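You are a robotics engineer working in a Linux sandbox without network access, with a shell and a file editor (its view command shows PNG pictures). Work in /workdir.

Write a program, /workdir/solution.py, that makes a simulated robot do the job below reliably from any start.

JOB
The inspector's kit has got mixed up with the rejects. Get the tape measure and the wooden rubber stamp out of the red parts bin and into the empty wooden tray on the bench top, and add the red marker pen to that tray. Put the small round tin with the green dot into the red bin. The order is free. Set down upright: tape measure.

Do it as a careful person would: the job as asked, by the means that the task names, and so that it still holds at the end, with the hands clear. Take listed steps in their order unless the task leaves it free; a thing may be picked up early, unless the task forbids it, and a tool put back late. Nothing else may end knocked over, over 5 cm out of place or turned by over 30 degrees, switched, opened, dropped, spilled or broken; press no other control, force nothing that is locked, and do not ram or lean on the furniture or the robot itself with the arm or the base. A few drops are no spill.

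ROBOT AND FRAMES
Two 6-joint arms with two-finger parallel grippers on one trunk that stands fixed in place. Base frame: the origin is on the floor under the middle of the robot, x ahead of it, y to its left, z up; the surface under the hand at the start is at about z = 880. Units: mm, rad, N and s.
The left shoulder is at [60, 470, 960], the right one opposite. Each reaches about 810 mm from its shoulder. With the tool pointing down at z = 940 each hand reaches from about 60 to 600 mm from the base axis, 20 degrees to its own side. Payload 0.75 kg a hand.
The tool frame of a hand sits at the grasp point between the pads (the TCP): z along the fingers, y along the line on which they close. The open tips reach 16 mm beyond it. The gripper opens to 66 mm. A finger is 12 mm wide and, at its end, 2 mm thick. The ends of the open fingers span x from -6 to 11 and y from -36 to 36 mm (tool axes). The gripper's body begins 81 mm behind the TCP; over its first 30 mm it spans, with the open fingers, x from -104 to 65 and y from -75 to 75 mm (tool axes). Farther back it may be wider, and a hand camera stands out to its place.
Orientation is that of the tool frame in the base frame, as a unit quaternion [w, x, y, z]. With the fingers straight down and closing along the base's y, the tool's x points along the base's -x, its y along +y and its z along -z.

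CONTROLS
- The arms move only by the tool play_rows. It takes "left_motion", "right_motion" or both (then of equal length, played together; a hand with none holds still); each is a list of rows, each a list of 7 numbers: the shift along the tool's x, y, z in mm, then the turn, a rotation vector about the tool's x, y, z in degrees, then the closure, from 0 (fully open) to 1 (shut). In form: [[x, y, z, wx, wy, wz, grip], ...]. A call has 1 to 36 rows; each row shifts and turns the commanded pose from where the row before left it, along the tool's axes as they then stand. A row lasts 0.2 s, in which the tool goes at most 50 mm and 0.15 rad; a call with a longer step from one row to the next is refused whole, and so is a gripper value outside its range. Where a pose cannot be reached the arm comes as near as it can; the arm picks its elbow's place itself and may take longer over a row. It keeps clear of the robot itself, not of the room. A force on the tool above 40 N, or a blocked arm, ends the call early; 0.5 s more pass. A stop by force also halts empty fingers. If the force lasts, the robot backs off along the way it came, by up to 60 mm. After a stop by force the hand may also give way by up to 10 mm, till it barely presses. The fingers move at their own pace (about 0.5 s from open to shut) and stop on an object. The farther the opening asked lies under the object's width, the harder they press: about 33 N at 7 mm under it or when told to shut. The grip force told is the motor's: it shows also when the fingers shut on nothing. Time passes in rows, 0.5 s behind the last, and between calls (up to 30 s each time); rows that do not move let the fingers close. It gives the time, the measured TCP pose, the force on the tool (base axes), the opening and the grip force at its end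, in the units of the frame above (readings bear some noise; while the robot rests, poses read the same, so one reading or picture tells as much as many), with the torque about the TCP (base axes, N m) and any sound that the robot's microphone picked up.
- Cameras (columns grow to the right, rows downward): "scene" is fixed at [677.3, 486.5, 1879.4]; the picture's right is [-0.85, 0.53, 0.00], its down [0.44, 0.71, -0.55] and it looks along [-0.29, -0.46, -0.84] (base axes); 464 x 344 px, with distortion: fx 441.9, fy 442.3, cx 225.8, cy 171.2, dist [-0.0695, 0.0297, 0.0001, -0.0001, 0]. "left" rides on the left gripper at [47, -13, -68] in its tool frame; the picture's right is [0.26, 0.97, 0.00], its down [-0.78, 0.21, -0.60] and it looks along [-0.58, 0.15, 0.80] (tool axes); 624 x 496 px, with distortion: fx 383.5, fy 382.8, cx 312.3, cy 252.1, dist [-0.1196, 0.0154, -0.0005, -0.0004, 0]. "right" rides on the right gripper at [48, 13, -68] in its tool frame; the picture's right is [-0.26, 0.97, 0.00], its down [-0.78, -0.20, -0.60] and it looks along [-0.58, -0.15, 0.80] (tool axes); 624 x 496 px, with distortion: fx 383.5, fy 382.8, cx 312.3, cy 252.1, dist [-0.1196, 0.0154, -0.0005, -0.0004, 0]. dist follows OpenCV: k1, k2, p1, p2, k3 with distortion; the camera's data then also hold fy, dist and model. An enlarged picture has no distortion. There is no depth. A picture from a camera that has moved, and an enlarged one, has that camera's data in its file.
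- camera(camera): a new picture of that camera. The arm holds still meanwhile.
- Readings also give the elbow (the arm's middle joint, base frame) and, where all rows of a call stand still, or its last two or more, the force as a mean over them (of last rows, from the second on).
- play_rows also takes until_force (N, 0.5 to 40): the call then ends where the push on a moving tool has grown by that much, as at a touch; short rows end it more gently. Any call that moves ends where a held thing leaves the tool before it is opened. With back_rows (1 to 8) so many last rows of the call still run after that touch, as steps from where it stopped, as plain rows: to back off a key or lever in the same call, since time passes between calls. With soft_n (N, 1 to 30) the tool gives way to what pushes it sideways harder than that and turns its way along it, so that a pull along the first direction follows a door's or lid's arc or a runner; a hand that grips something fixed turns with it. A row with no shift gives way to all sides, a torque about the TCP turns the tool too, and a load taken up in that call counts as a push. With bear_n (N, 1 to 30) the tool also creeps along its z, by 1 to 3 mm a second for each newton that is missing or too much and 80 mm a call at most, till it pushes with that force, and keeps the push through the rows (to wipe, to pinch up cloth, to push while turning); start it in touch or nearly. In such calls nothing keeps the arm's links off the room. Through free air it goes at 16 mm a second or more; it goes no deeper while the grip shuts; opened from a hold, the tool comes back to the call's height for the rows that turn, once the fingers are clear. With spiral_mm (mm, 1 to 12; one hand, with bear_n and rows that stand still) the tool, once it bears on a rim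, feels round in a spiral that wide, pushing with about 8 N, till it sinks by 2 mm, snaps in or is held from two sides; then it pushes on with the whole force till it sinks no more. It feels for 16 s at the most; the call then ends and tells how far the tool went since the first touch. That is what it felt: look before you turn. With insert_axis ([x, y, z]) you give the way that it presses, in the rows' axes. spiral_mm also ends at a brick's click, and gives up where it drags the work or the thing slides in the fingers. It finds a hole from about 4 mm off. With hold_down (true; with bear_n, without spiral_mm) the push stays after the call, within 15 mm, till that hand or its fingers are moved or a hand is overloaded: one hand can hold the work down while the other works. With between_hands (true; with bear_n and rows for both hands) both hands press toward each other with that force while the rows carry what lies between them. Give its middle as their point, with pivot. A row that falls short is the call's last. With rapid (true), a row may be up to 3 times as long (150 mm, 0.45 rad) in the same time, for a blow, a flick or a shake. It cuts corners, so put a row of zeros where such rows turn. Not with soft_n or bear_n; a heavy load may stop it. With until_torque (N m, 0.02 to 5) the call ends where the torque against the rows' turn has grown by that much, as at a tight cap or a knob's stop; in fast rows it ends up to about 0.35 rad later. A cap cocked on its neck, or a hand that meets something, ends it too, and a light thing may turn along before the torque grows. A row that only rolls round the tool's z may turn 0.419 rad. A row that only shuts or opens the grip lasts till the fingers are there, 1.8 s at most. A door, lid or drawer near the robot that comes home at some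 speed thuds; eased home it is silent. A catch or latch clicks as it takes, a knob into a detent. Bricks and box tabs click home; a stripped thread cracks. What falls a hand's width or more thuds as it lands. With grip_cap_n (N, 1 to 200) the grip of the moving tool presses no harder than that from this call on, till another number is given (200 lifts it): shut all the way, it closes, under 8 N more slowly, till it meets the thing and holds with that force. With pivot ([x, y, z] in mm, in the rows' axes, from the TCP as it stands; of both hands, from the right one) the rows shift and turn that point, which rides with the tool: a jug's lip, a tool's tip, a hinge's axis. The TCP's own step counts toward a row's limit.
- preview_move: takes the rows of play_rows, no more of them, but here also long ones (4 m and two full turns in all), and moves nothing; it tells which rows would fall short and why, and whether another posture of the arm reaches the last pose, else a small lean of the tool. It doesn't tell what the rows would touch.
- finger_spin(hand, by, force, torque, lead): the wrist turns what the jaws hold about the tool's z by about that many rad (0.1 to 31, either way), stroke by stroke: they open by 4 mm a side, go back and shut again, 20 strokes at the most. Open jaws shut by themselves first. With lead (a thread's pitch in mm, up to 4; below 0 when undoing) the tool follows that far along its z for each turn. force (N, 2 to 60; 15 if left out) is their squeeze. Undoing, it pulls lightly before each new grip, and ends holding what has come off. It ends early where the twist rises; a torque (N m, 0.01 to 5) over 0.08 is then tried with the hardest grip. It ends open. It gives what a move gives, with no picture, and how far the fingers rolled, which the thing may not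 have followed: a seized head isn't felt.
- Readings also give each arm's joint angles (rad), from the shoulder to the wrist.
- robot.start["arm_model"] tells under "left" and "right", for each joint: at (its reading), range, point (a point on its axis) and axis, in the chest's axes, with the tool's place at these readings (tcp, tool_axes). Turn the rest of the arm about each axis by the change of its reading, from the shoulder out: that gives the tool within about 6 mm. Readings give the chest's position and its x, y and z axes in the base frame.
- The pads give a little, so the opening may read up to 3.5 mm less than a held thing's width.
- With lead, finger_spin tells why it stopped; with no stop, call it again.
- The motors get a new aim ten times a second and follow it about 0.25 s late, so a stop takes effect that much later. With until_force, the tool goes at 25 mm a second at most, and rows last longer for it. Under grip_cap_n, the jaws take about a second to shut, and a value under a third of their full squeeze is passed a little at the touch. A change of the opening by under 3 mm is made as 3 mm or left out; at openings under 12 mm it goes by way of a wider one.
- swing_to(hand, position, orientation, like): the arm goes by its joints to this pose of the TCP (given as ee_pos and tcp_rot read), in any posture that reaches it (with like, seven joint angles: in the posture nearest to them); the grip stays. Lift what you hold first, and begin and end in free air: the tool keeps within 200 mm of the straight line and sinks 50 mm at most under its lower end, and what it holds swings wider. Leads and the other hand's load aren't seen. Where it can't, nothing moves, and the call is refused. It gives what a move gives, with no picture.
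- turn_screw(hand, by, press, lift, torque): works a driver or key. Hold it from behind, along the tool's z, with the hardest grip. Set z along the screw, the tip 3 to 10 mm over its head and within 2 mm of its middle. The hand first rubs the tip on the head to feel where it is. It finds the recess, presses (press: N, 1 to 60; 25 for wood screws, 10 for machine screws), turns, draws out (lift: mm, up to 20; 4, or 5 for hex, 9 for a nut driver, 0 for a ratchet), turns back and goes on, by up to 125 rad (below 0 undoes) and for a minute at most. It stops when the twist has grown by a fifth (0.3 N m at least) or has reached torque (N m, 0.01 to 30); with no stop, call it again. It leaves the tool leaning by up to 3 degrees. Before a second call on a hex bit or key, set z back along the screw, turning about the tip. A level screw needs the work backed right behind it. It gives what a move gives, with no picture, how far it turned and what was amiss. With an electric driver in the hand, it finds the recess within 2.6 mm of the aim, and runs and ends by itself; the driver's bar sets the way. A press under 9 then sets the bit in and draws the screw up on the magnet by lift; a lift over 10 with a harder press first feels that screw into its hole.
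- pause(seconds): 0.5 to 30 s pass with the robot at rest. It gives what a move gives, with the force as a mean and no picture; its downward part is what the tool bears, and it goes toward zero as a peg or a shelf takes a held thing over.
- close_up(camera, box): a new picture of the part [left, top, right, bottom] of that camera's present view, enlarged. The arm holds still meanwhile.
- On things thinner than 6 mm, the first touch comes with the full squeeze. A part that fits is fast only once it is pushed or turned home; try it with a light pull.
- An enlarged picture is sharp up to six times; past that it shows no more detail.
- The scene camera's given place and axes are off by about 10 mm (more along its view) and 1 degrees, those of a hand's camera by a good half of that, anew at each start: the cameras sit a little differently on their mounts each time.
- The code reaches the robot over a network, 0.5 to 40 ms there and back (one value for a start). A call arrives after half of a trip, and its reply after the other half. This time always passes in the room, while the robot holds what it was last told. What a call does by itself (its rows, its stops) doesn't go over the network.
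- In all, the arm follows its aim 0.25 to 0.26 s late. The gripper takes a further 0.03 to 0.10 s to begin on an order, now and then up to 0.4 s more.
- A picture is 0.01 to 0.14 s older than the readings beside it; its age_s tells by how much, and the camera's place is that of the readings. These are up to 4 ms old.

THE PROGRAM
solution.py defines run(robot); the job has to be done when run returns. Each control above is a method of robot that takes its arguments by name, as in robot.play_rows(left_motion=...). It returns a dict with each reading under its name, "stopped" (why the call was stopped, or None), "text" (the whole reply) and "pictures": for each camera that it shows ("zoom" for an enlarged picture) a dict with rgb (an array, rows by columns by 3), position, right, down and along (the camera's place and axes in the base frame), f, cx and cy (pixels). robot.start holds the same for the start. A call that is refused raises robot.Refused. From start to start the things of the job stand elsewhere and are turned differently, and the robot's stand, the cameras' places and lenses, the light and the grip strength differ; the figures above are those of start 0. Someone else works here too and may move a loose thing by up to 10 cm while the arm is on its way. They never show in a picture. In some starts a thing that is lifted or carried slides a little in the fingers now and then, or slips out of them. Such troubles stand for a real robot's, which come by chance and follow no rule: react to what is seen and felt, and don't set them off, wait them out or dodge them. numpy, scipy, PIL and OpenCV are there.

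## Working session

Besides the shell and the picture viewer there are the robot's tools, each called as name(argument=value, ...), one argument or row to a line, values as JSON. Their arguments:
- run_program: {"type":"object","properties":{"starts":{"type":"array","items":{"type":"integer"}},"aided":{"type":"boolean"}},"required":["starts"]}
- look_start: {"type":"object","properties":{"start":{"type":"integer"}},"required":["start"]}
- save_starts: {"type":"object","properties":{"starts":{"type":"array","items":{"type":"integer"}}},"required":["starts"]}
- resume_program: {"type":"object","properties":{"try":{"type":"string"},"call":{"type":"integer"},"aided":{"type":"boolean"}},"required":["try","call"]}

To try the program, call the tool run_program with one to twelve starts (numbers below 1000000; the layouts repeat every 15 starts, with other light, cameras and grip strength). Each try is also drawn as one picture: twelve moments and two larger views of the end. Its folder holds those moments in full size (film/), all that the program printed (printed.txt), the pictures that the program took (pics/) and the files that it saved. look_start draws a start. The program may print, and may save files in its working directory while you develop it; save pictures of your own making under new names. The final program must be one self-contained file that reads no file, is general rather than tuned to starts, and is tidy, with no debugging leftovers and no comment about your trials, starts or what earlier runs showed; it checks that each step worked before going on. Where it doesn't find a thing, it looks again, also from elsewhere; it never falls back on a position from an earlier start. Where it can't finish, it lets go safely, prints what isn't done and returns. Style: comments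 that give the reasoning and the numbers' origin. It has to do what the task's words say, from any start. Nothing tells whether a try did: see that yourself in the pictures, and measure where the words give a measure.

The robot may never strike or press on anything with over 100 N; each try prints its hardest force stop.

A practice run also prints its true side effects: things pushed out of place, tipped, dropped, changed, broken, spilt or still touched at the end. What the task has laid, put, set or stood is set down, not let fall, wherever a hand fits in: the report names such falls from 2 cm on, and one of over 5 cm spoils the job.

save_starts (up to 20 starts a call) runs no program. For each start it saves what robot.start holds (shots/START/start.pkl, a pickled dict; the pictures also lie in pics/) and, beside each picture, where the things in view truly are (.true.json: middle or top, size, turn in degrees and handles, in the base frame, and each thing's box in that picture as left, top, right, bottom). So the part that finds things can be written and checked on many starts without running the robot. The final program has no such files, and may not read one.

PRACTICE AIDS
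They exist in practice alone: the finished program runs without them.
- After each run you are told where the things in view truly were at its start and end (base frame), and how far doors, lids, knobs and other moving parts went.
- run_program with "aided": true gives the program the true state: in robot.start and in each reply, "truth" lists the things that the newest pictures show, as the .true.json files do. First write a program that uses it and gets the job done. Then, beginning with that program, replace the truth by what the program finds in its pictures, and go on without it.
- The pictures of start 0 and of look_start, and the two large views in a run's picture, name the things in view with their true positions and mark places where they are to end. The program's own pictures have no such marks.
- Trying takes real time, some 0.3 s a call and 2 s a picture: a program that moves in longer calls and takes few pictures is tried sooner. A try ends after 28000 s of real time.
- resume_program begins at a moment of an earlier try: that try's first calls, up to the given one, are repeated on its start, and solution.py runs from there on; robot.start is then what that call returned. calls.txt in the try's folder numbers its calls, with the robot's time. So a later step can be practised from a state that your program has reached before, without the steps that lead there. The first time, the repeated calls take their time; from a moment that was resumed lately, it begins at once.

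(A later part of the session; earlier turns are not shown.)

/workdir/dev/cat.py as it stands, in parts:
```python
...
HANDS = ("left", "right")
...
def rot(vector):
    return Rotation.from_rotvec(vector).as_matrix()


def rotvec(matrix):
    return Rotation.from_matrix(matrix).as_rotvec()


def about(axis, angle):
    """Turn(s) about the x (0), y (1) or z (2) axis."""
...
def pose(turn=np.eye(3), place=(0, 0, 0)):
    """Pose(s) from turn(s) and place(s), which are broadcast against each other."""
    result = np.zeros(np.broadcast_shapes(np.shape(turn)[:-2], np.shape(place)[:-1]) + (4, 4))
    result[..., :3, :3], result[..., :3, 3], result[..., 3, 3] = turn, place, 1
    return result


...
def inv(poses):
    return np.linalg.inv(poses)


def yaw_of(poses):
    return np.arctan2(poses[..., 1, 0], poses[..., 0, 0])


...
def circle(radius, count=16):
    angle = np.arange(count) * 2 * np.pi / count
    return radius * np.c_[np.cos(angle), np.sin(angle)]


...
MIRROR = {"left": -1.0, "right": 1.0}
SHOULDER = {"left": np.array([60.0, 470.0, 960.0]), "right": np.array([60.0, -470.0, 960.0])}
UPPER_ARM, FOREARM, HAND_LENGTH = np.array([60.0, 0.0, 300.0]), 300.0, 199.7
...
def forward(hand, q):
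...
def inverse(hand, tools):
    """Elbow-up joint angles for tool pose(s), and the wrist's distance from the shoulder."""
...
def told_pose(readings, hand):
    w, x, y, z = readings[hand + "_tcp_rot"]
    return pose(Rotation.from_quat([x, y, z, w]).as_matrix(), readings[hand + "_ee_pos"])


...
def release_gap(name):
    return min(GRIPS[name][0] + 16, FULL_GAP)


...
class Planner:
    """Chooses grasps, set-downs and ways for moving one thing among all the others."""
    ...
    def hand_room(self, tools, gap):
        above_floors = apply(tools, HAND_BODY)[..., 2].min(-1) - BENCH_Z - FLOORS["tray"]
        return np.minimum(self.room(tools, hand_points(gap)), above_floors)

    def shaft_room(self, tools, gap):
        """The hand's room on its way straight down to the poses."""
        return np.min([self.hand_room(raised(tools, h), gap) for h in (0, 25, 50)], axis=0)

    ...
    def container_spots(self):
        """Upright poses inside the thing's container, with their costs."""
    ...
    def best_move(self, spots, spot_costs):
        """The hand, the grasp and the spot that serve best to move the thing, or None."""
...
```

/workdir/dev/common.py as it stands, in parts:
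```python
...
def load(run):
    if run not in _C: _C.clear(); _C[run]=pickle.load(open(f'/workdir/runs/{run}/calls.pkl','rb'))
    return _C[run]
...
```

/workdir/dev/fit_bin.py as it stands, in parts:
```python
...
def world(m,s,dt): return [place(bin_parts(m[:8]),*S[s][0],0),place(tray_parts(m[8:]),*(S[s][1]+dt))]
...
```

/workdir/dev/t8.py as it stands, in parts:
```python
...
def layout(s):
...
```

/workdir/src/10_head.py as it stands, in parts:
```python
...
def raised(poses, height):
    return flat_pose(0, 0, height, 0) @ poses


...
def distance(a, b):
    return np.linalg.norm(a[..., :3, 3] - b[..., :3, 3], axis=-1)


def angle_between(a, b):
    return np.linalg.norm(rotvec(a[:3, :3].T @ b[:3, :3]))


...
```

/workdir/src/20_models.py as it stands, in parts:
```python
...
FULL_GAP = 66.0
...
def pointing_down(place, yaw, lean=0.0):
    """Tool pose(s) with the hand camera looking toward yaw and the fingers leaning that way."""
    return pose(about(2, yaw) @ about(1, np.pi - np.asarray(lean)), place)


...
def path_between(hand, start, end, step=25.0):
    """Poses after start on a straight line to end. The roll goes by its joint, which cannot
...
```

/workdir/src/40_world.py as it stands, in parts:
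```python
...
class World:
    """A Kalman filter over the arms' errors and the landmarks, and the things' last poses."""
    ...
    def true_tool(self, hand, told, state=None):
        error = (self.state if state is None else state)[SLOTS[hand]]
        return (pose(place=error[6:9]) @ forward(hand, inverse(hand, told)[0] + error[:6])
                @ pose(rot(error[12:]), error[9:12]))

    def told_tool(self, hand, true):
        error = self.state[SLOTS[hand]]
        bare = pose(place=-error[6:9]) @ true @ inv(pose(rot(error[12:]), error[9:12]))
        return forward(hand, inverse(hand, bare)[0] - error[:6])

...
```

View /workdir/viz/a.png

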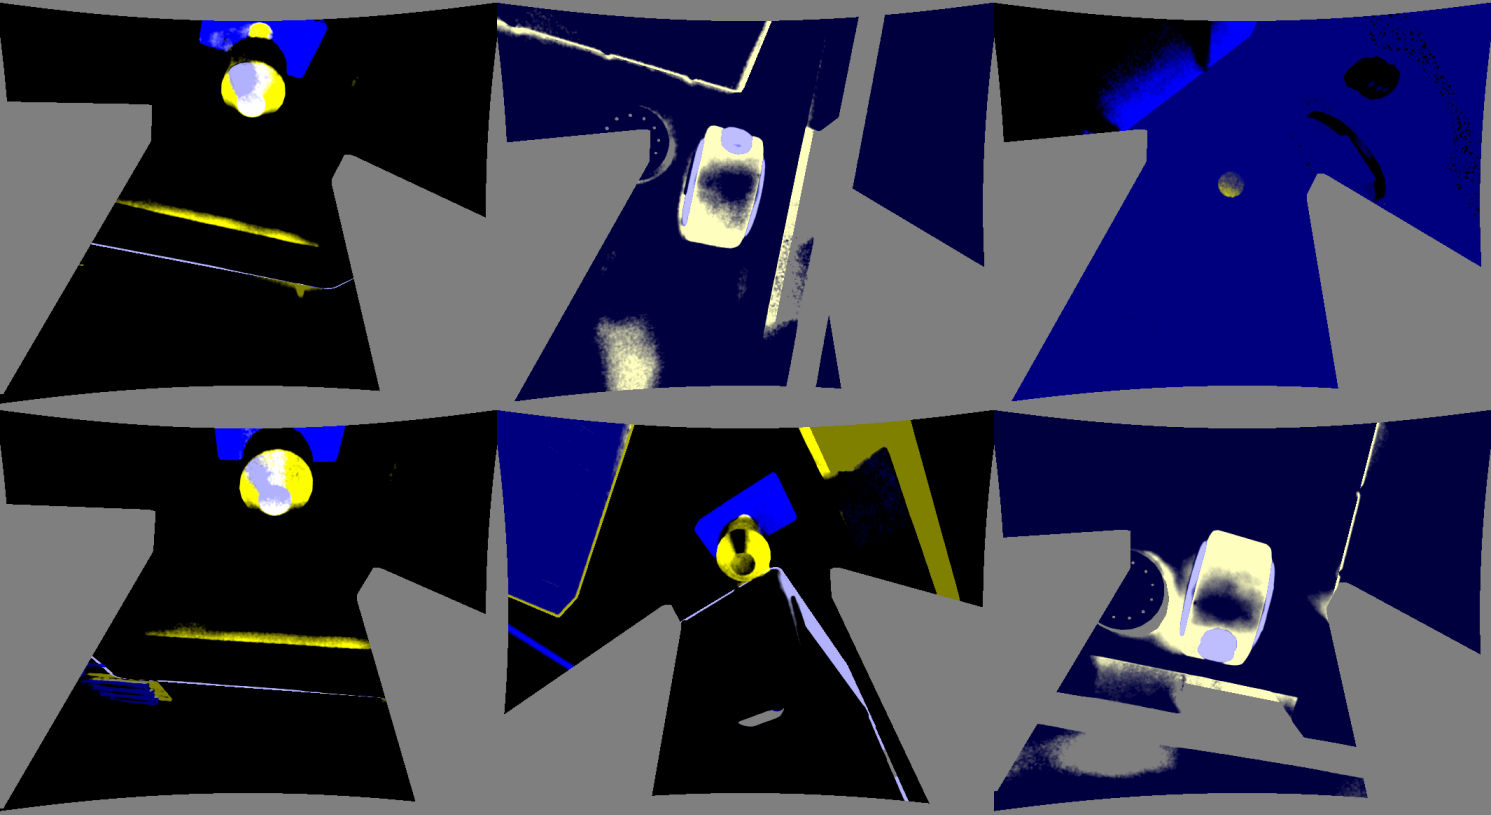

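```bash
cd /workdir; cat dev/t8.py; cat dev/t3.py; ls shots | tr '\n' ' '
```

```text
from common import *
import json
np.set_printoptions(suppress=True,linewidth=200,precision=1)
TN={'tape':'tape','stamp':'stamp','pen':'marker','tin':'desiccant','bin':'reject bin','tray':'empty wooden'}
def layout(s):
    T={}
    for f in glob.glob(f'/workdir/shots/{s}/pics/*.true.json'):
        j=json.load(open(f)); j=j if isinstance(j,list) else j.get('things',j)
        for n,k in TN.items():
            t=tr({'truth':j},k)
            if t: T[n]=(*t['centre'][:2],t['yaw'])
    T['bin']=(T['tape'][0]+40,T['tape'][1],-90); T['stamp']=(T['tape'][0]+85,T['tape'][1],-90)
    T.setdefault('tray',(420,-130,-90))
    w=World(pickle.load(open(f'/workdir/shots/{s}/start.pkl','rb')))
    for n in ('bin','tray'): w.poses[n]=flat_pose(*T[n][:2],880,np.radians(T[n][2]+90))
    for n in LABELS: w.poses[n]=w.resting(n,flat_pose(*T[n][:2],880,np.radians(T[n][2])))
    w.anchor=w.poses['bin']; return w
def desc(t): 
    lean=np.degrees(np.arcsin(t[2,0])); return f"{t[:3,3].round()} yaw{np.degrees(np.arctan2(t[1,1],t[0,1]))-90:.0f} lean{-lean:.0f}"
if __name__=='__main__':
  for s in map(int,sys.argv[1:]):
    w=layout(s); print('layout',s)
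    for n in GOALS:
        for k in range(3):
            t0=time.time(); p=Planner(w,n); c,g,spot,h=p.best_move(*p.container_spots()); direct=c<np.inf
            if not direct: c,g,spot,h=p.best_move(*p.bench_spots())
            if c==np.inf: print('  ',n,'NO PLAN'); break
            a,b=w.poses[n]@g,spot@g
            print(f"  {n} {h} {'' if direct else 'VIA BENCH '}c={c:.1f} pick {desc(a)} room {p.shaft_room(a[None],66)[0]:.0f} | put {desc(b)} room {p.hand_room(b[None],release_gap(n))[0]:.0f} reach {inverse(h,b)[1]:.0f} roll {np.degrees(inverse(h,a)[0][5]):.0f}>{np.degrees(inverse(h,b)[0][5]):.0f} at {(inv(w.poses[GOALS[n]])@spot)[:2,3]} {np.degrees(yaw_of(inv(w.poses[GOALS[n]])@spot)):.0f} {time.time()-t0:.1f}s")
            w.poses[n]=spot
            if direct: break
from common import *
np.set_printoptions(suppress=True,linewidth=200,precision=2)
TN={'tape':'tape','stamp':'stamp','pen':'marker','tin':'desiccant','bin':'reject bin','tray':'empty wooden'}
for s in map(int,sys.argv[1:]):
    L=pickle.load(open(f'runs/007_start{s}/log.pkl','rb'))
    T={}
    for t,r,e in L:
        for n,k in TN.items():
            if r.get('truth') and tr(r,k): T[n]=tr(r,k)
    P=[(r,e) for t,r,e in L if t=='pic']
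    Ls=[p for p in P if p[1]=='left']; Rs=[p for p in P if p[1]=='right']
    order=[Ls[7],Rs[7],Ls[0],Rs[0],Ls[9],Ls[11],Rs[-3],Rs[-2],Ls[13],Rs[9]]
    w=World(L[0][1]); ims=[]
    for r,h in order:
        t0=time.time(); w.notes=[]; w.gain=None; w.fit=np.zeros(1)
        v=w.observe(h,r['pictures'][h],r[h+'_finger_gap']); t1=time.time()
        out=[]
        for n in LABELS:
            if 'bin' not in w.poses: break
            f=w.find(v,n)
            if f is not None:
                w.poses[n]=f; off=w.poses['bin'][:2,3]-T['bin']['centre'][:2]
                out.append(f"{n} {(middle_of(n,f)[:2]-off-T[n]['centre'][:2]).round(1)} {(np.degrees(yaw_of(f))-T[n]['yaw']+180)%360-180:.0f}")
        print(h,f'{t1-t0:.1f}+{time.time()-t1:.1f}s n={len(w.fit)} med={np.median(abs(w.fit)):.2f}',w.gain and np.round(w.gain),[ (w.poses[n][:2,3]-T[n]['centre'][:2]).round(1) for n in LANDMARKS if n in w.poses],out)
        if len(sys.argv)==2:
            for n in w.notes: print('      ',*n)
        im=bgr(v)
        for n,f in w.poses.items(): draw(v,bodies_of(n,f),im)
        ims.append(im)
    grid(ims,5,0.45)
0 1 10 11 12 13 14 2 3 4 5 6 7 8 9 
```

```bash
cd /workdir; cat > dev/t11.py <<'E'
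from common import *
import cat, t8
cat.WRIST_REACH=float(sys.argv[1])
cat.LEANS=np.radians(np.arange(-45,30,5))
order=sys.argv[2].split(',')
for s in range(15):
    w=t8.layout(s); out=[]
    for n in order:
        p=Planner(w,n); sp,sc=p.container_spots()
        if n=='tape': sc=sc+np.where(np.abs(np.cos(yaw_of(inv(w.poses['tray'])@sp)))<0.3,np.inf,0)
        c,g,spot,h=p.best_move(sp,sc)
        if c==np.inf: out.append(f'{n} NONE'); w.poses.pop(n); continue
        a,b=w.poses[n]@g,spot@g
        out.append(f"{n} {h[0]} c{c:.0f} lean{-np.degrees(np.arcsin(a[2,0])):.0f} room{p.shaft_room(a[None],66)[0]:.0f}/{p.hand_room(b[None],release_gap(n))[0]:.0f} r{inverse(h,a)[1]:.0f}/{inverse(h,b)[1]:.0f}")
        w.poses[n]=spot
    print(s,w.poses['tray'][:2,3].round(),' | '.join(out),flush=True)
E
(cd /workdir; python3 dev/t11.py 594 pen,tape,stamp > /tmp/a594.txt & python3 dev/t11.py 580 pen,tape,stamp > /tmp/a580.txt; wait); cat /tmp/a594.txt /tmp/a580.txt
```

```text
0 [449. -99.] pen r c1 lean0 room30/14 r419/543 | tape r c8 lean-20 room8/12 r590/516 | stamp NONE
1 [399. -90.] pen r c1 lean0 room30/15 r417/518 | tape l c5 lean-15 room10/25 r502/592 | stamp l c5 lean-25 room10/15 r532/586
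2 [395. -69.] pen r c1 lean0 room30/15 r321/525 | tape l c2 lean-10 room15/15 r479/580 | stamp l c7 lean-25 room10/15 r499/593
3 [ 420. -130.] pen r c1 lean0 room18/15 r483/502 | tape r c7 lean-20 room8/24 r590/561 | stamp NONE
4 [ 409. -111.] pen r c1 lean5 room30/15 r390/495 | tape r c7 lean-20 room8/20 r590/464 | stamp l c24 lean-30 room5/5 r524/592
5 [418. -54.] pen r c1 lean0 room30/15 r492/543 | tape l c2 lean-10 room15/19 r514/591 | stamp l c5 lean-25 room10/14 r532/587
6 [ 357. -126.] pen r c1 lean0 room30/15 r411/461 | tape l c5 lean-15 room10/15 r499/592 | stamp l c12 lean-25 room10/15 r536/592
7 [420. -30.] pen r c1 lean5 room30/16 r407/559 | tape l c1 lean-10 room15/20 r499/567 | stamp l c2 lean-20 room14/18 r480/577
8 [420. -80.] pen r c1 lean0 room30/15 r453/535 | tape l c5 lean-15 room10/15 r466/586 | stamp l c6 lean-25 room10/15 r499/590
9 [420. -80.] pen r c1 lean0 room30/15 r386/535 | tape l c5 lean-15 room10/15 r466/586 | stamp l c6 lean-25 room10/15 r499/590
10 [ 420. -130.] pen r c1 lean0 room15/15 r390/502 | tape r c7 lean-20 room8/24 r590/561 | stamp NONE
11 [ 351. -192.] pen r c1 lean0 room30/15 r423/435 | tape r c7 lean-20 room8/25 r590/460 | stamp l c12 lean-30 room5/14 r524/585
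12 [ 405. -110.] pen r c1 lean0 room30/15 r327/505 | tape r c7 lean-20 room8/16 r590/468 | stamp l c21 lean-30 room5/5 r524/589
13 [389. -76.] pen r c1 lean0 room18/15 r459/511 | tape l c2 lean-10 room15/20 r479/584 | stamp l c4 lean-20 room14/20 r513/593
14 [ 377. -188.] pen r c1 lean0 room23/14 r309/449 | tape r c7 lean-20 room8/25 r590/492 | stamp NONE
0 [449. -99.] pen r c1 lean0 room30/14 r419/543 | tape NONE | stamp l c11 lean-25 room10/10 r536/578
1 [399. -90.] pen r c1 lean0 room30/15 r417/518 | tape l c8 lean-20 room6/25 r490/580 | stamp l c11 lean-25 room10/15 r532/579
2 [395. -69.] pen r c1 lean0 room30/15 r321/525 | tape l c2 lean-10 room15/15 r479/580 | stamp l c13 lean-20 room14/15 r513/579
3 [ 420. -130.] pen r c1 lean0 room18/15 r483/502 | tape NONE | stamp l c7 lean-25 room10/15 r536/575
4 [ 409. -111.] pen r c1 lean5 room30/15 r390/495 | tape NONE | stamp l c6 lean-20 room14/14 r548/578
5 [418. -54.] pen r c1 lean0 room30/15 r492/543 | tape l c3 lean-15 room11/20 r577/580 | stamp l c9 lean-25 room10/14 r532/579
6 [ 357. -126.] pen r c1 lean0 room30/15 r411/461 | tape l c8 lean-15 room10/17 r499/578 | stamp l c16 lean-25 room10/11 r536/578
7 [420. -30.] pen r c1 lean5 room30/16 r407/559 | tape l c1 lean-10 room15/20 r499/567 | stamp l c2 lean-20 room14/18 r480/577
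8 [420. -80.] pen r c1 lean0 room30/15 r453/535 | tape l c8 lean-15 room10/15 r466/580 | stamp l c10 lean-25 room10/15 r499/579
9 [420. -80.] pen r c1 lean0 room30/15 r386/535 | tape l c8 lean-15 room10/15 r466/580 | stamp l c10 lean-25 room10/15 r499/579
10 [ 420. -130.] pen r c1 lean0 room15/15 r390/502 | tape NONE | stamp l c7 lean-25 room10/15 r536/575
11 [ 351. -192.] pen r c1 lean0 room30/15 r423/435 | tape NONE | stamp l c18 lean-30 room5/14 r524/578
12 [ 405. -110.] pen r c1 lean0 room30/15 r327/505 | tape l c21 lean-20 room6/7 r485/579 | stamp NONE
13 [389. -76.] pen r c1 lean0 room18/15 r459/511 | tape l c3 lean-15 room11/15 r546/576 | stamp l c5 lean-25 room10/15 r499/577
14 [ 377. -188.] pen r c1 lean0 room23/14 r309/449 | tape NONE | stamp NONE
```

```bash
cd /workdir; cat > dev/a8.py <<'E'
from common import *
rows=[]
for ri,run in enumerate(['009_start7','010_start0','010_start1','010_start3','010_start10','010_start14']):
    C=[c for c in load(run) if c[0]!='world']
    aim={h:told_pose(C[0][2],h) for h in HANDS}; q0={h:inverse(h,aim[h])[0] for h in HANDS}
    for n,(k,kw,r) in enumerate(C):
        if k!='play_rows': continue
        h='left' if 'left_motion' in kw else 'right'
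        A=[inverse(h,aim[h])[0]]
        for row in kw[h+'_motion']:
            aim[h]=aim[h]@pose(rot(np.radians(row[3:6])),row[:3]); A.append(inverse(h,aim[h])[0])
        t=told_pose(r,h); q,reach=inverse(h,t); A=np.array(A)
        if r['stopped']: aim[h]=t
        else:
            last=np.zeros(6)
            for j in range(6):
                d=A[-1,j]-A[::-1,j]; i=np.argmax(np.abs(d)>0.004); last[j]=np.sign(d[i]) if abs(d[i])>0.004 else 0
            W=t[:3,3]-HAND_LENGTH*t[:3,2]
            rows.append(dict(run=ri,n=n,h=h,q=q,e=A[-1]-q,dq=q-q0[h],da=A[-1]-A[0],last=last,reach=reach,areach=inverse(h,aim[h])[1],t=t,gap=r[h+'_finger_gap'],ff=r[h+'_finger_force'],F=np.array(r[h+'_contact_force'])))
        q0[h]=q
pickle.dump(rows,open('dev/armrows.pkl','wb'))
E
python3 dev/a8.py; cat > dev/a9.py <<'E'
from common import *
R=pickle.load(open('dev/armrows.pkl','rb'))
def feats(r):
    q=r['q']; h=r['h']; t=r['t']; s=MIRROR[h]
    waist=about(2,s*q[0]); out=waist[:,0]; 
    elbow=waist@about(1,q[1])@UPPER_ARM; fore=waist@about(1,q[1]+q[2])
    return elbow@out, FOREARM*fore[:,2]@out, HAND_LENGTH*t[:3,2]@out
im=np.full((900,1500,3),255,np.uint8)
for j in range(6):
    ox,oy=(j%3)*500,(j//3)*450
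    cv2.line(im,(ox,oy+225),(ox+490,oy+225),(0,0,0)); cv2.putText(im,f'j{j}',(ox+5,oy+20),0,0.7,(0,0,0))
    for y in (-.04,-.02,.02,.04): cv2.line(im,(ox,int(oy+225-y*4500)),(ox+490,int(oy+225-y*4500)),(220,220,220))
    for r in R:
        if r['ff']>5 or r['t'][2,3]<965: continue
        a,b,c=feats(r); x={1:(a+b+c*0.5)/700,2:(b+c*0.5)/420}.get(j,(c+200)/400 if j==4 else r['reach']/610)
        moved=abs(r['dq'][j])>0.002
        col=(160,160,160) if not moved else {1:(0,0,255),-1:(255,0,0),0:(0,160,0)}[r['last'][j]]
        cv2.circle(im,(int(ox+x*480),int(oy+225-r['e'][j]*4500)),2,col,-1)
cv2.imwrite('viz/a.png',im)
E
python3 dev/a9.py
```

```text
(no output)
```

View /workdir/viz/a.png

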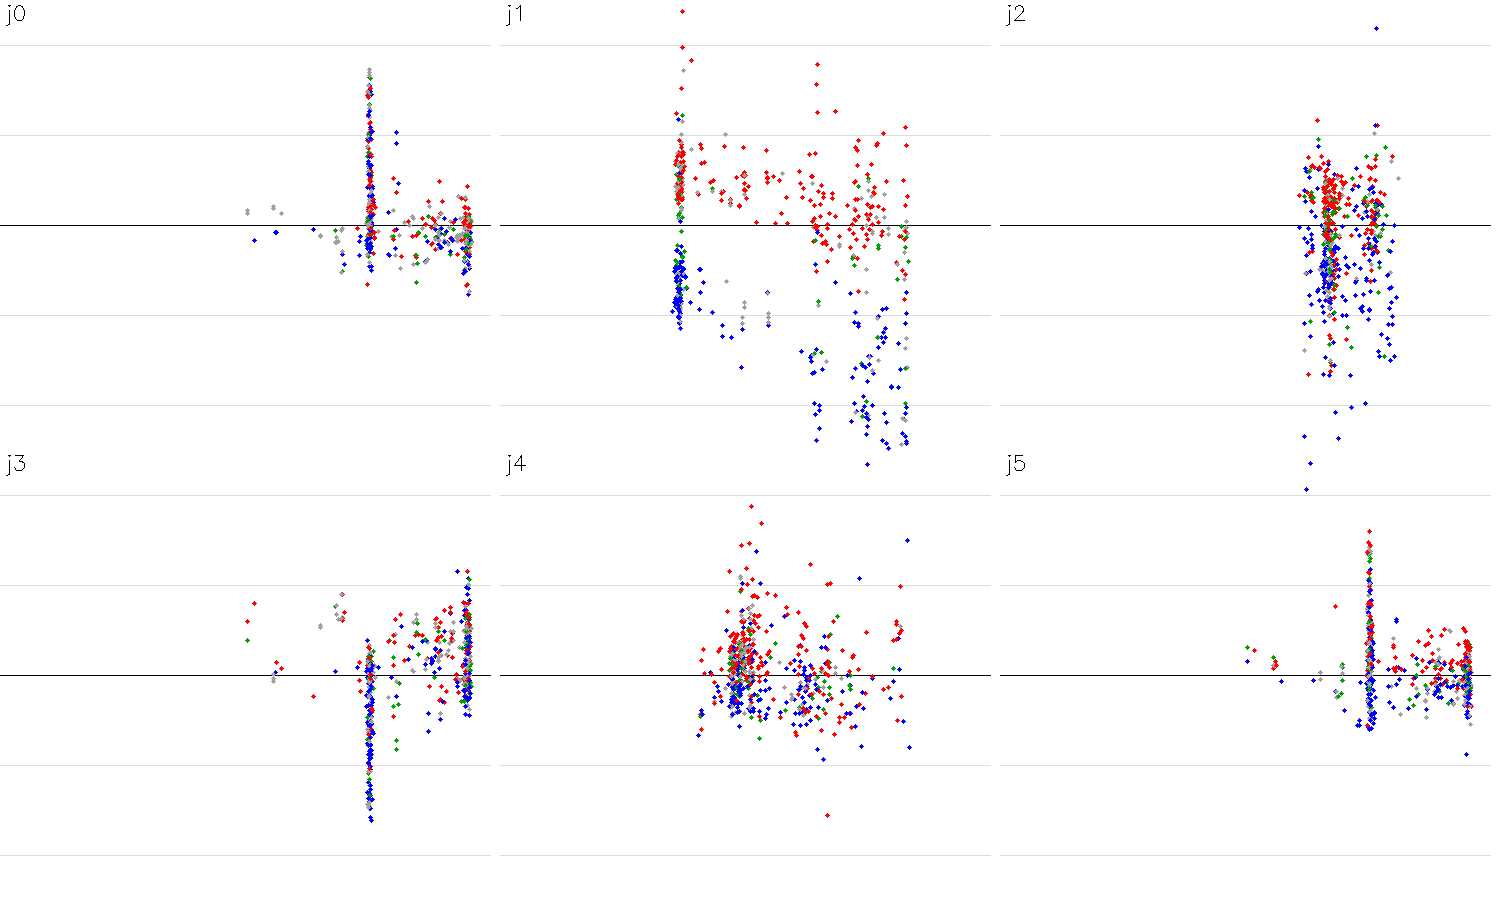

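```bash
cd /workdir; cat > dev/a10.py <<'E'
from common import *
R=pickle.load(open('dev/armrows.pkl','rb'))
for r in R:
    if r['run']==int(sys.argv[1]) and r['h']==sys.argv[2] and int(sys.argv[3])<=r['n']<=int(sys.argv[4]):
        print(r['n'],r['t'][:3,3].round().astype(int),'e',(r['e']*1000).round().astype(int),'da',(r['da']*1000).round().astype(int),'dq',(r['dq']*1000).round().astype(int),round(r['reach']),round(r['areach']))
E
python3 dev/a10.py 2 left 0 135 | tr -s ' '
```

```text
1 [ 320 432 1190] e [ 18 -8 -6 -17 4 12] da [ -888 -511 629 0 -138 -2197] dq [ -906 -503 635 17 -142 -2209] 504 505
2 [ 320 430 1151] e [ 23 -9 0 -19 -1 19] da [ 24 -47 185 -19 -140 18] dq [ 19 -46 180 -17 -136 11] 471 471
7 [ 346 139 1151] e [ 6 9 -3 -6 0 2] da [ 694 692 -859 0 185 2005] dq [ 710 673 -856 -13 184 2022] 587 587
8 [ 351 141 1136] e [ 1 -28 13 -1 -6 0] da [-21 -60 108 17 -67 -21] dq [-16 -22 92 12 -61 -19] 579 578
11 [ 350 143 1150] e [ 1 12 -11 -1 4 -1] da [ 0 52 -94 -1 60 -2] dq [ 0 12 -70 -1 50 -1] 585 586
12 [ 334 428 1149] e [ 13 -14 4 -16 -2 10] da [ -709 -678 850 26 -242 -1973] dq [ -721 -652 835 41 -236 -1984] 471 470
13 [ 334 428 1148] e [ 20 -14 3 -19 0 10] da [ 15 -2 5 -18 -1 15] dq [ 9 -2 5 -15 -2 15] 470 469
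38 [ 332 428 1148] e [ 16 -6 -3 -16 1 10] da [0 0 0 0 0 0] dq [ 4 -8 5 -3 -1 0] 469 469
43 [ 504 116 1147] e [ 6 10 -12 -5 4 2] da [ 615 802 -940 -266 -302 1958] dq [ 625 787 -930 -277 -305 1966] 591 592
44 [ 504 117 1009] e [-2 11 0 -5 -1 1] da [ -22 44 356 31 -178 37] dq [ -14 42 343 31 -173 38] 560 560
45 [ 506 120 1007] e [ -1 10 2 -10 -2 -2] da [-3 2 3 -8 -1 -5] dq [-4 3 0 -3 0 -2] 560 560
47 [ 506 120 1007] e [-1 10 2 -9 -2 -2] da [0 0 0 0 0 0] dq [ 0 1 1 -1 0 0] 560 560
49 [ 508 123 1150] e [ 6 9 -12 -7 4 2] da [ 7 -53 -358 -16 179 -46] dq [ 1 -53 -344 -18 173 -50] 591 592
50 [ 328 426 1150] e [ 14 -8 -1 -13 3 14] da [ -601 -805 942 281 312 -1955] dq [ -609 -788 931 288 313 -1966] 469 469
51 [ 330 426 1147] e [ 18 13 -2 -16 2 15] da [ 12 30 1 -14 -5 15] dq [ 7 9 2 -12 -4 14] 468 469
56 [ 380 138 1146] e [ 9 1 5 -2 -6 6] da [ 644 733 -966 8 221 1952] dq [ 654 745 -974 -6 228 1961] 594 593
57 [ 380 136 1134] e [ 1 -33 13 -1 -7 1] da [-14 -50 79 18 -44 -13] dq [ -6 -16 71 17 -43 -8] 589 588
59 [ 380 137 1134] e [ 2 -29 6 -2 -3 0] da [0 0 0 0 0 0] dq [-1 -4 7 1 -4 1] 589 588
60 [ 504 120 1141] e [ 0 13 -16 -9 6 -3] da [ -43 155 -152 -279 -392 -3148] dq [ -41 113 -131 -272 -400 -3145] 597 598
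61 [ 507 118 1006] e [-2 13 -5 -4 3 -1] da [ -8 30 381 15 -208 56] dq [ -7 30 371 10 -205 53] 567 568
63 [508 118 997] e [ 1 -32 5 -6 -5 -2] da [ -8 -46 37 25 -39 -107] dq [ -11 0 26 28 -31 -106] 564 564
64 [ 507 119 1006] e [ 5 -31 2 -6 -3 -2] da [ 7 -22 11 -6 -8 7] dq [ 3 -23 14 -7 -11 8] 563 562
66 [ 505 117 1008] e [ -1 -29 1 -3 -1 -5] da [ -8 -10 15 20 -15 -53] dq [ -2 -12 16 16 -17 -50] 561 561
67 [506 119 967] e [ 2 2 1 -13 0 10] da [ -2 32 133 -14 -134 38] dq [ -5 1 133 -4 -136 23] 544 544
68 [505 120 966] e [ 5 8 -1 -8 -1 7] da [ 7 7 0 -6 5 11] dq [ 3 1 2 -10 6 14] 544 544
69 [508 117 966] e [ 4 4 1 -3 -7 3] da [ -1 6 -12 8 -9 -7] dq [ 0 10 -15 2 -2 -2] 546 546
70 [506 118 960] e [ -2 -25 10 1 -8 2] da [ -5 -28 23 2 -2 0] dq [ 1 1 14 -1 -1 0] 544 543
71 [506 118 960] e [ 2 -28 -6 -8 0 8] da [ -2 -5 -12 3 -1 -1] dq [-5 -3 4 12 -9 -7] 544 545
72 [507 119 954] e [ 7 -1 5 -13 -1 7] da [ 7 28 35 -16 -27 19] dq [ 2 1 23 -12 -27 19] 541 540
73 [506 118 953] e [ 5 -1 9 -7 -4 -3] da [ 2 3 2 -1 -1 -8] dq [ 4 3 -1 -7 2 1] 541 540
75 [506 118 952] e [ 5 1 3 -7 2 1] da [0 0 0 0 0 0] dq [ 0 -2 5 0 -6 -3] 540 540
76 [505 118 972] e [ 4 -33 -6 -3 -1 -5] da [ 0 -34 -76 11 78 -19] dq [ 1 0 -67 6 82 -13] 549 550
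78 [ 503 120 1121] e [ 3 6 -4 -6 -8 -1] da [ 3 62 -527 0 389 -91] dq [ 4 23 -529 3 395 -95] 597 597
79 [ 506 117 1110] e [-1 3 2 -1 -5 2] da [ -5 16 12 5 -11 8] dq [ 0 18 5 1 -13 5] 597 597
80 [ 413 -11 1116] e [ 5 6 -10 1 1 8] da [ 156 -38 87 353 -219 3828] dq [ 149 -41 100 351 -225 3823] 591 591
81 [ 384 -51 1119] e [ 4 7 -7 -1 -8 4] da [ 48 52 -65 96 -40 1176] dq [ 49 51 -68 97 -32 1180] 595 595
82 [385 -53 994] e [ 3 7 -9 1 -3 0] da [ 8 194 -13 -26 102 23] dq [ 9 193 -11 -28 98 26] 596 596
84 [384 -54 962] e [ 2 -39 13 6 -12 -7] da [ -1 -59 151 13 -111 -25] dq [ 0 -12 129 8 -101 -18] 587 586
85 [383 -54 972] e [ 1 -43 18 5 -14 -5] da [ -1 -23 12 1 -6 -3] dq [ 0 -20 8 2 -4 -5] 587 585
86 [383 -53 960] e [ 1 -30 0 0 -1 2] da [ -1 -8 61 1 -51 -9] dq [ -1 -21 79 7 -64 -15] 580 580
87 [385 -52 966] e [ 0 2 2 4 -7 -1] da [ 0 37 -28 -9 17 10] dq [ 0 5 -30 -13 23 13] 583 582
88 [385 -53 960] e [ 1 6 11 7 -5 -2] da [ 0 8 22 12 -14 -11] dq [ -1 5 13 8 -15 -10] 582 581
90 [384 -54 959] e [ 0 4 12 5 -7 -4] da [0 0 0 0 0 0] dq [ 1 2 -1 2 2 2] 582 581
91 [ 382 -54 1015] e [-1 -8 -3 2 -4 2] da [ -1 -23 -173 -1 128 29] dq [ 0 -10 -158 2 125 23] 593 593
92 [ 383 -54 1015] e [-1 -9 -2 3 -3 -1] da [0 0 0 0 0 0] dq [ 0 1 -1 -1 -2 3] 593 593
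94 [ 383 -54 1015] e [ -1 -12 4 3 -8 -2] da [0 0 0 0 0 0] dq [ 0 3 -6 0 5 1] 594 593
95 [ 382 -55 1054] e [ -4 -36 7 5 -4 -9] da [ -2 -92 21 7 -36 -11] dq [ 1 -68 18 5 -40 -5] 593 592
96 [ 416 119 1059] e [-2 4 2 -6 -5 -4] da [ -115 4 -39 -391 598 -3274] dq [ -117 -37 -34 -380 599 -3279] 595 595
97 [417 117 998] e [ 6 6 15 -4 -8 7] da [ 9 27 183 9 -117 29] dq [ 1 26 170 7 -114 18] 583 581
99 [428 112 995] e [-1 -1 12 -5 -9 -3] da [ -12 73 -138 -16 59 -36] dq [ -5 79 -135 -14 60 -26] 593 592
101 [429 113 990] e [ -1 -38 23 -1 -13 3] da [ -3 -34 23 7 -11 -4] dq [ -3 4 11 4 -6 -11] 592 590
102 [429 114 994] e [ 1 -41 19 -2 -9 7] da [ 1 -13 1 0 -1 10] dq [ -1 -10 5 0 -5 6] 591 590
103 [427 112 998] e [ 2 -42 17 -2 -12 6] da [ 6 -3 -14 0 8 0] dq [ 5 -2 -13 0 11 2] 592 591
104 [428 114 998] e [ -3 -31 13 -1 -9 1] da [ -7 -1 18 0 -11 -5] dq [ -3 -13 23 -2 -14 0] 591 590
105 [428 113 999] e [ -3 6 -10 -1 6 -2] da [ -1 36 -25 2 11 -1] dq [-1 -1 -2 2 -3 1] 591 592
106 [429 114 950] e [ 1 -31 12 -1 -7 3] da [ 0 -40 193 9 -159 32] dq [ -4 -3 172 9 -146 27] 577 576
107 [427 113 950] e [ 6 -41 15 -6 -11 4] da [ 8 -13 11 0 -9 1] dq [ 3 -3 8 4 -5 0] 576 575
108 [428 113 956] e [ 4 -30 4 -4 -2 -1] da [ 1 -10 3 -9 -4 1] dq [ 3 -20 14 -11 -13 5] 575 575
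109 [426 113 960] e [-2 7 -7 -1 -1 -6] da [ -6 35 -21 10 13 -9] dq [ 0 -3 -10 8 12 -4] 576 577
110 [429 112 957] e [-2 11 -2 -7 -1 -3] da [-2 13 -1 -6 -7 -1] dq [-2 9 -6 -1 -7 -3] 577 577
111 [428 114 940] e [ 0 10 4 -4 -1 2] da [ 0 4 55 0 -35 14] dq [ -1 5 49 -2 -35 9] 572 571
112 [428 113 942] e [ 4 -13 -6 -2 2 3] da [ 6 -25 -14 6 0 1] dq [ 1 -2 -4 4 -3 0] 572 573
114 [428 111 945] e [ 2 -14 6 -2 -7 4] da [0 0 0 0 0 0] dq [ 2 1 -12 0 9 -1] 573 573
115 [426 112 962] e [ 2 1 -4 -6 0 0] da [ 0 29 -92 -3 90 -19] dq [ 0 13 -82 1 83 -15] 581 581
117 [ 430 111 1094] e [ 4 -48 8 -4 -10 -1] da [ 7 -197 -178 -25 52 -7] dq [ 5 -148 -191 -27 62 -6] 595 594
118 [ 427 112 1105] e [ 4 -50 27 1 -18 -1] da [ 2 -25 22 10 -14 -1] dq [ 2 -23 3 5 -6 -2] 595 593
119 [ 304 -59 1114] e [ 1 -2 -3 8 -10 3] da [ 253 48 9 312 -373 3424] dq [ 256 1 39 306 -381 3420] 592 592
120 [307 -62 983] e [ 1 -5 1 5 -5 -4] da [ 0 111 201 -1 -90 -15] dq [ 0 113 197 1 -96 -7] 577 576
122 [307 -63 960] e [ 2 -37 7 3 -6 -6] da [ 1 -31 79 -1 -74 -13] dq [ 0 2 74 1 -72 -11] 569 569
123 [307 -63 960] e [ 1 -46 12 1 -9 -7] da [ 1 -9 5 -6 -2 -2] dq [ 1 0 0 -4 0 -1] 569 568
124 [306 -62 963] e [ 1 -49 15 3 -11 -3] da [ 0 -9 5 6 -2 -1] dq [ 0 -6 2 3 0 -6] 569 567
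125 [306 -62 954] e [ 0 -38 10 2 -10 1] da [ 0 -1 46 0 -47 -1] dq [ 1 -11 51 1 -47 -5] 564 562
126 [307 -61 954] e [-4 -2 -6 1 -7 -1] da [ -5 35 -15 -5 1 8] dq [-1 -1 1 -4 -2 11] 563 564
127 [307 -62 954] e [-3 4 -2 5 -9 -3] da [ 0 12 -6 7 7 -11] dq [ -1 6 -10 2 9 -9] 565 565
129 [308 -62 954] e [-2 4 -3 4 -5 -2] da [0 0 0 0 0 0] dq [-1 0 1 1 -5 -1] 564 565
130 [ 307 -63 1021] e [-3 3 3 2 -8 -3] da [ 0 29 -271 -5 240 33] dq [ 1 30 -276 -3 243 34] 589 589
131 [ 308 -63 1021] e [-1 2 6 2 -9 -4] da [0 0 0 0 0 0] dq [-2 2 -3 0 1 1] 590 589
133 [ 308 -65 1147] e [ -3 -32 -5 6 -1 -2] da [ -5 -203 -58 17 -96 -16] dq [ -3 -170 -47 13 -104 -18] 593 593
134 [ 307 -60 1155] e [ -4 -31 -6 9 0 0] da [ -3 -9 -11 3 16 10] dq [ -2 -10 -10 0 16 8] 593 594
135 [ 321 411 1156] e [ 8 -10 1 -16 0 1] da [ -903 -797 962 -111 406 -3718] dq [ -915 -819 956 -86 406 -3719] 471 470
```

```bash
cd /workdir; sed -i "s/F=np.array(r\[h+'_contact_force'\]))/F=np.array(r[h+'_contact_force']),M=np.array(r[h+'_moment']))/" dev/a8.py; python3 dev/a8.py; cat > dev/a11.py <<'E'
from common import *
R=pickle.load(open('dev/armrows.pkl','rb'))
def torques(r):
    q,h=r['q'],r['h']; T=forward(h,q); out=[]
    for j in range(6):
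        T2=forward(h,q+1e-5*np.eye(6)[j]); out.append(((T2[:3,3]-T[:3,3])@r['F']/1000+rotvec(T2[:3,:3]@T[:3,:3].T)@r['M'])/1e-5)
    return np.array(out)
for r in R:
    r['tau']=torques(r); W=r['t'][:3,3]-HAND_LENGTH*r['t'][:3,2]-SHOULDER[r['h']]; r['L']=np.hypot(*W[:2])
im=np.full((900,1500,3),255,np.uint8); S=[2,6,3,1,1,0.5]
cols=[(0,0,255),(255,0,0),(0,160,0),(0,160,255),(200,0,200),(100,100,100)]
for j in range(6):
    ox,oy=(j%3)*500,(j//3)*450
    cv2.line(im,(ox,oy+225),(ox+490,oy+225),(0,0,0)); cv2.line(im,(ox+245,oy),(ox+245,oy+440),(0,0,0)); cv2.putText(im,f'j{j} +-{S[j]}Nm',(ox+5,oy+20),0,0.7,(0,0,0))
    for y in (-.04,-.02,.02,.04): cv2.line(im,(ox,int(oy+225-y*4500)),(ox+490,int(oy+225-y*4500)),(220,220,220))
    for r in R:
        cv2.circle(im,(int(ox+245+np.clip(r['tau'][j]/S[j],-1,1)*240),int(oy+225-r['e'][j]*4500)),2,cols[r['run']],-1)
cv2.imwrite('viz/a.png',im)
for run in range(6):
  for h in HANDS:
    Q=[r for r in R if r['run']==run and r['h']==h and r['ff']<5]
    out=[]
    for j in (1,2):
        A=np.array([[1,r['L']/300-1,r['tau'][j]] for r in Q]); b=np.array([r['e'][j] for r in Q])*1000
        x=np.linalg.lstsq(A,b,rcond=None)[0]; out+=[x.round(1),round(np.std(b-A@x),1)]
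    M=[r for r in Q if abs(r['dq'][1])>0.003 and r['last'][1]!=0]
    A=np.array([[1,r['L']/300-1,r['last'][1],r['last'][1]*(r['L']/300-1)] for r in M]); b=np.array([r['tau'][1] for r in M]); x=np.linalg.lstsq(A,b,rcond=None)[0]
    b2=np.array([r['e'][1] for r in M])*1000; x2=np.linalg.lstsq(A,b2,rcond=None)[0]
    print(run,h[0],len(Q),*out,'| tau1',x.round(2),round(np.std(b-A@x),2),'e1',x2.round(1),round(np.std(b2-A@x2),1))
E
python3 dev/a11.py
```

```text
0 l 88 [  0.7 -16.2  -1.8] 16.0 [-7.2 10.6 -1. ] 6.4 | tau1 [ 0.02  1.26 -0.11 -0.51] 1.93 e1 [ -0.9 -22.3  14.8   8.2] 4.2
0 r 31 [-8.2 -9.7 -3. ] 11.4 [ 1.6  8.3 -1.1] 4.9 | tau1 [ 0.43  3.9  -0.51 -3.27] 1.81 e1 [ -9.4 -28.   15.3   5.4] 3.2
1 l 66 [ -3.5 -15.8  -4.1] 16.3 [ 2.1  3.4 -0.8] 8.6 | tau1 [ 0.4  -0.91 -0.63 -0.19] 2.41 e1 [ -6.8 -15.8  14.3   6.5] 10.0
1 r 28 [  4.2 -18.4  -1.9] 12.4 [-4.8 11.6 -1.8] 5.8 | tau1 [ 0.11  4.34 -0.58 -1.04] 1.92 e1 [ -0.6 -17.3  13.8   3.9] 2.1
2 l 71 [-3.7 -7.9  1.3] 17.3 [-3.6  8.9 -1. ] 6.7 | tau1 [ 0.4  -0.56  0.55  0.76] 2.26 e1 [  0.  -19.5  14.1   8.9] 4.1
2 r 32 [ -3.1 -22.1  -2.2] 17.4 [-0.1  5.3 -1.5] 4.0 | tau1 [-0.09 -0.05 -0.36  0.27] 1.62 e1 [ -6.9 -28.   16.5   9.3] 2.3
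3 l 67 [ 10.4 -30.   -0.7] 19.3 [-15.1  11.2  -1.3] 14.9 | tau1 [-0.07  2.65 -0.12  0.27] 2.32 e1 [  8.7 -34.3  14.6  11.1] 12.8
3 r 94 [ -2.3 -16.4   0.1] 17.0 [-9.9 12.5 -0.7] 11.6 | tau1 [ 0.78 -0.35  0.37  0.05] 2.64 e1 [ -0.7 -14.5  13.4   5. ] 8.2
4 l 79 [ -2.5 -20.6  -2.5] 14.9 [ 0.3  0.2 -1.3] 5.9 | tau1 [ 0.16  0.7  -0.2  -0.79] 2.15 e1 [ -6.6 -18.9  14.    8. ] 4.8
4 r 50 [ -3.2 -24.   -0.2] 16.2 [-3.8 10.3 -1.4] 6.9 | tau1 [0.39 0.28 0.01 1.02] 2.11 e1 [ -2.5 -23.6  13.7   3. ] 6.0
5 l 85 [  0.9 -20.2   0.4] 14.5 [-5.  -9.7 -0.9] 10.6 | tau1 [0.13 0.67 0.08 0.55] 2.06 e1 [ -3.5 -14.6  12.4   6. ] 5.6
5 r 65 [-3.1  6.  -1.2] 12.2 [-1.  -1.8 -1.8] 6.6 | tau1 [ 0.37  3.11 -0.19 -0.46] 1.15 e1 [ -6.7 -23.9  14.5  13.1] 4.0
```

View /workdir/viz/a.png

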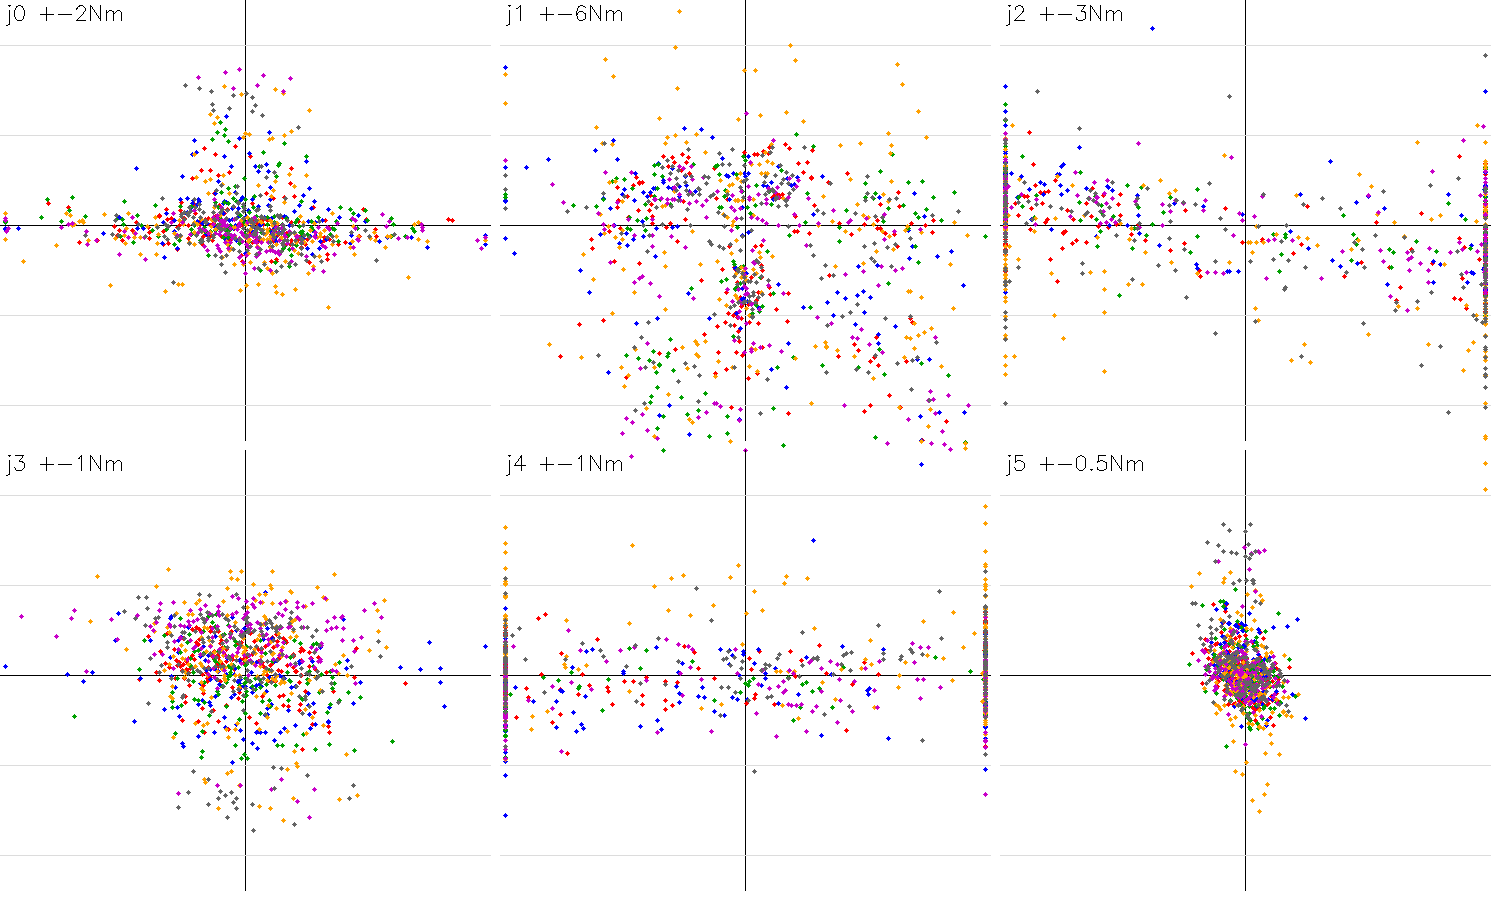

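```bash
cd /workdir; cat > src/60_arm.py <<'E'
# -------------------------------------------------------------------------------------- arms

# How far a joint trails its command, fitted to the readings: half its dead band, and what each
# mm of the wrist's overhang adds to the shoulder's dead band and to its sag.
SLACK = np.array([0.002, 0.006, 0.005, 0.002, 0.002, 0.002])
SLACK_PER_MM, SAG_PER_MM = np.outer([2.3e-5, -7e-5], [0, 1, 0, 0, 0, 0])


class Setback(Exception):
    """A step did not work out; the thing has to be looked at and planned for anew."""


class Arm:
    """Moves one hand to true poses, making up for its reading errors, sag and friction."""

    def __init__(self, robot, world, hand):
        self.robot, self.world, self.hand = robot, world, hand
        self.readings = robot.start
        self.aim = self.told  # the commanded pose, from which rows go on
        self.heading = np.zeros(6)  # the way in which each joint went last
        self.offset = np.zeros(6)  # what the joints trail by, beyond the model
        self.offset -= self.lead(self.joints(self.told))
        self.opening = self.gap

    @property
    def told(self):
        return told_pose(self.readings, self.hand)

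    @property
    def tool(self):
        return self.world.true_tool(self.hand, self.told)

    @property
    def gap(self):
        return self.readings[self.hand + "_finger_gap"]

    def joints(self, told):
        return inverse(self.hand, told)[0]

    def lead(self, q):
        """How far the command has to be ahead of these joint angles."""
        overhang = (about(1, q[1]) @ UPPER_ARM)[0] + FOREARM * np.sin(q[1] + q[2])
        return (self.offset + SAG_PER_MM * overhang
                + self.heading * (SLACK + SLACK_PER_MM * overhang))

    def play(self, steps):
        """Plays pose steps as rows, and tells why the robot stopped them, if it did."""
        grip = float(np.clip(1 - self.opening / FULL_GAP, 0, 1))
        rows = [[*step[:3, 3].tolist(), *np.degrees(rotvec(step[:3, :3])).tolist(), grip]
                for step in steps]
        for first in range(0, len(rows), 36):
            self.readings = self.robot.play_rows(**{self.hand + "_motion": rows[first:first + 36]})
            if self.readings["stopped"]:
                self.aim = self.told
                return self.readings["stopped"]
        return None

    def steps_along(self, path):
        """The steps of the command that take the joints through true poses."""
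        q, steps = self.joints(self.told), []
        for tool in path:
            q, before = self.joints(self.world.told_tool(self.hand, tool)), q
            self.heading = np.where(np.abs(q - before) > 0.001, np.sign(q - before), self.heading)
            aims = [self.joints(self.aim), q + self.lead(q)]
            end = forward(self.hand, aims[1])
            count = int(max(distance(self.aim, end) / 42, angle_between(self.aim, end) / 0.14)) + 1
            for joints in np.linspace(*aims, count + 1)[1:]:
                aim = forward(self.hand, joints)
                steps.append(inv(self.aim) @ aim)
                self.aim = aim
        return steps + [np.eye(4)]

    def follow(self, path, touching=False):
        stopped = self.play(self.steps_along(path))
        if not (stopped or touching):
            q = self.joints(self.told)
            self.offset += self.joints(self.aim) - q - self.lead(q)
        return stopped
E
cat > /tmp/exp.py <<'E'

def at_reach(hand,tool,R):
    out=np.r_[tool[:2,3]-SHOULDER[hand][:2],0]; out/=np.linalg.norm(out)
    for _ in range(6): tool=pose(place=out*(R-inverse(hand,tool)[1]))@tool
    return tool
def run(robot):
    w=World(robot.start); log=open('exp.txt','w')
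    a=Arm(robot,w,'left'); h='left'
    def go(goal,step):
        n=0; F=[]
        for k in range(8):
            s=a.follow(path_between(h,a.tool,goal,step)); F.append(round(np.linalg.norm(a.readings['left_contact_force'])))
            if not s: break
            n+=1
        return n,F[-1],round(float(distance(a.tool,goal)))
    import sys
    g=globals(); g['WRIST_REACH']=604
    base=pointing_down((330,-60,1080),np.radians(100),np.radians(-30))
    go(at_reach(h,base,570),25)
    for R in (580,587,593,598):
        top=at_reach(h,raised(base,40),R); low=raised(top,-40); low2=at_reach(h,base,R)
        go(low,10)
        for step in (4,10,25):
            res=[go(t,step) for t in (top,low2,top,low,top,low2)]
            print(R,step,'stops',[r[0] for r in res],'F',[r[1] for r in res],'err',[r[2] for r in res],file=log,flush=True)
    go(at_reach(h,raised(base,60),540),25)
E
cat src/10_head.py src/20_models.py src/30_view.py src/35_find.py src/40_world.py src/60_arm.py /tmp/exp.py > solution.py; python3 -m py_compile solution.py
```

```text
(no output)
```

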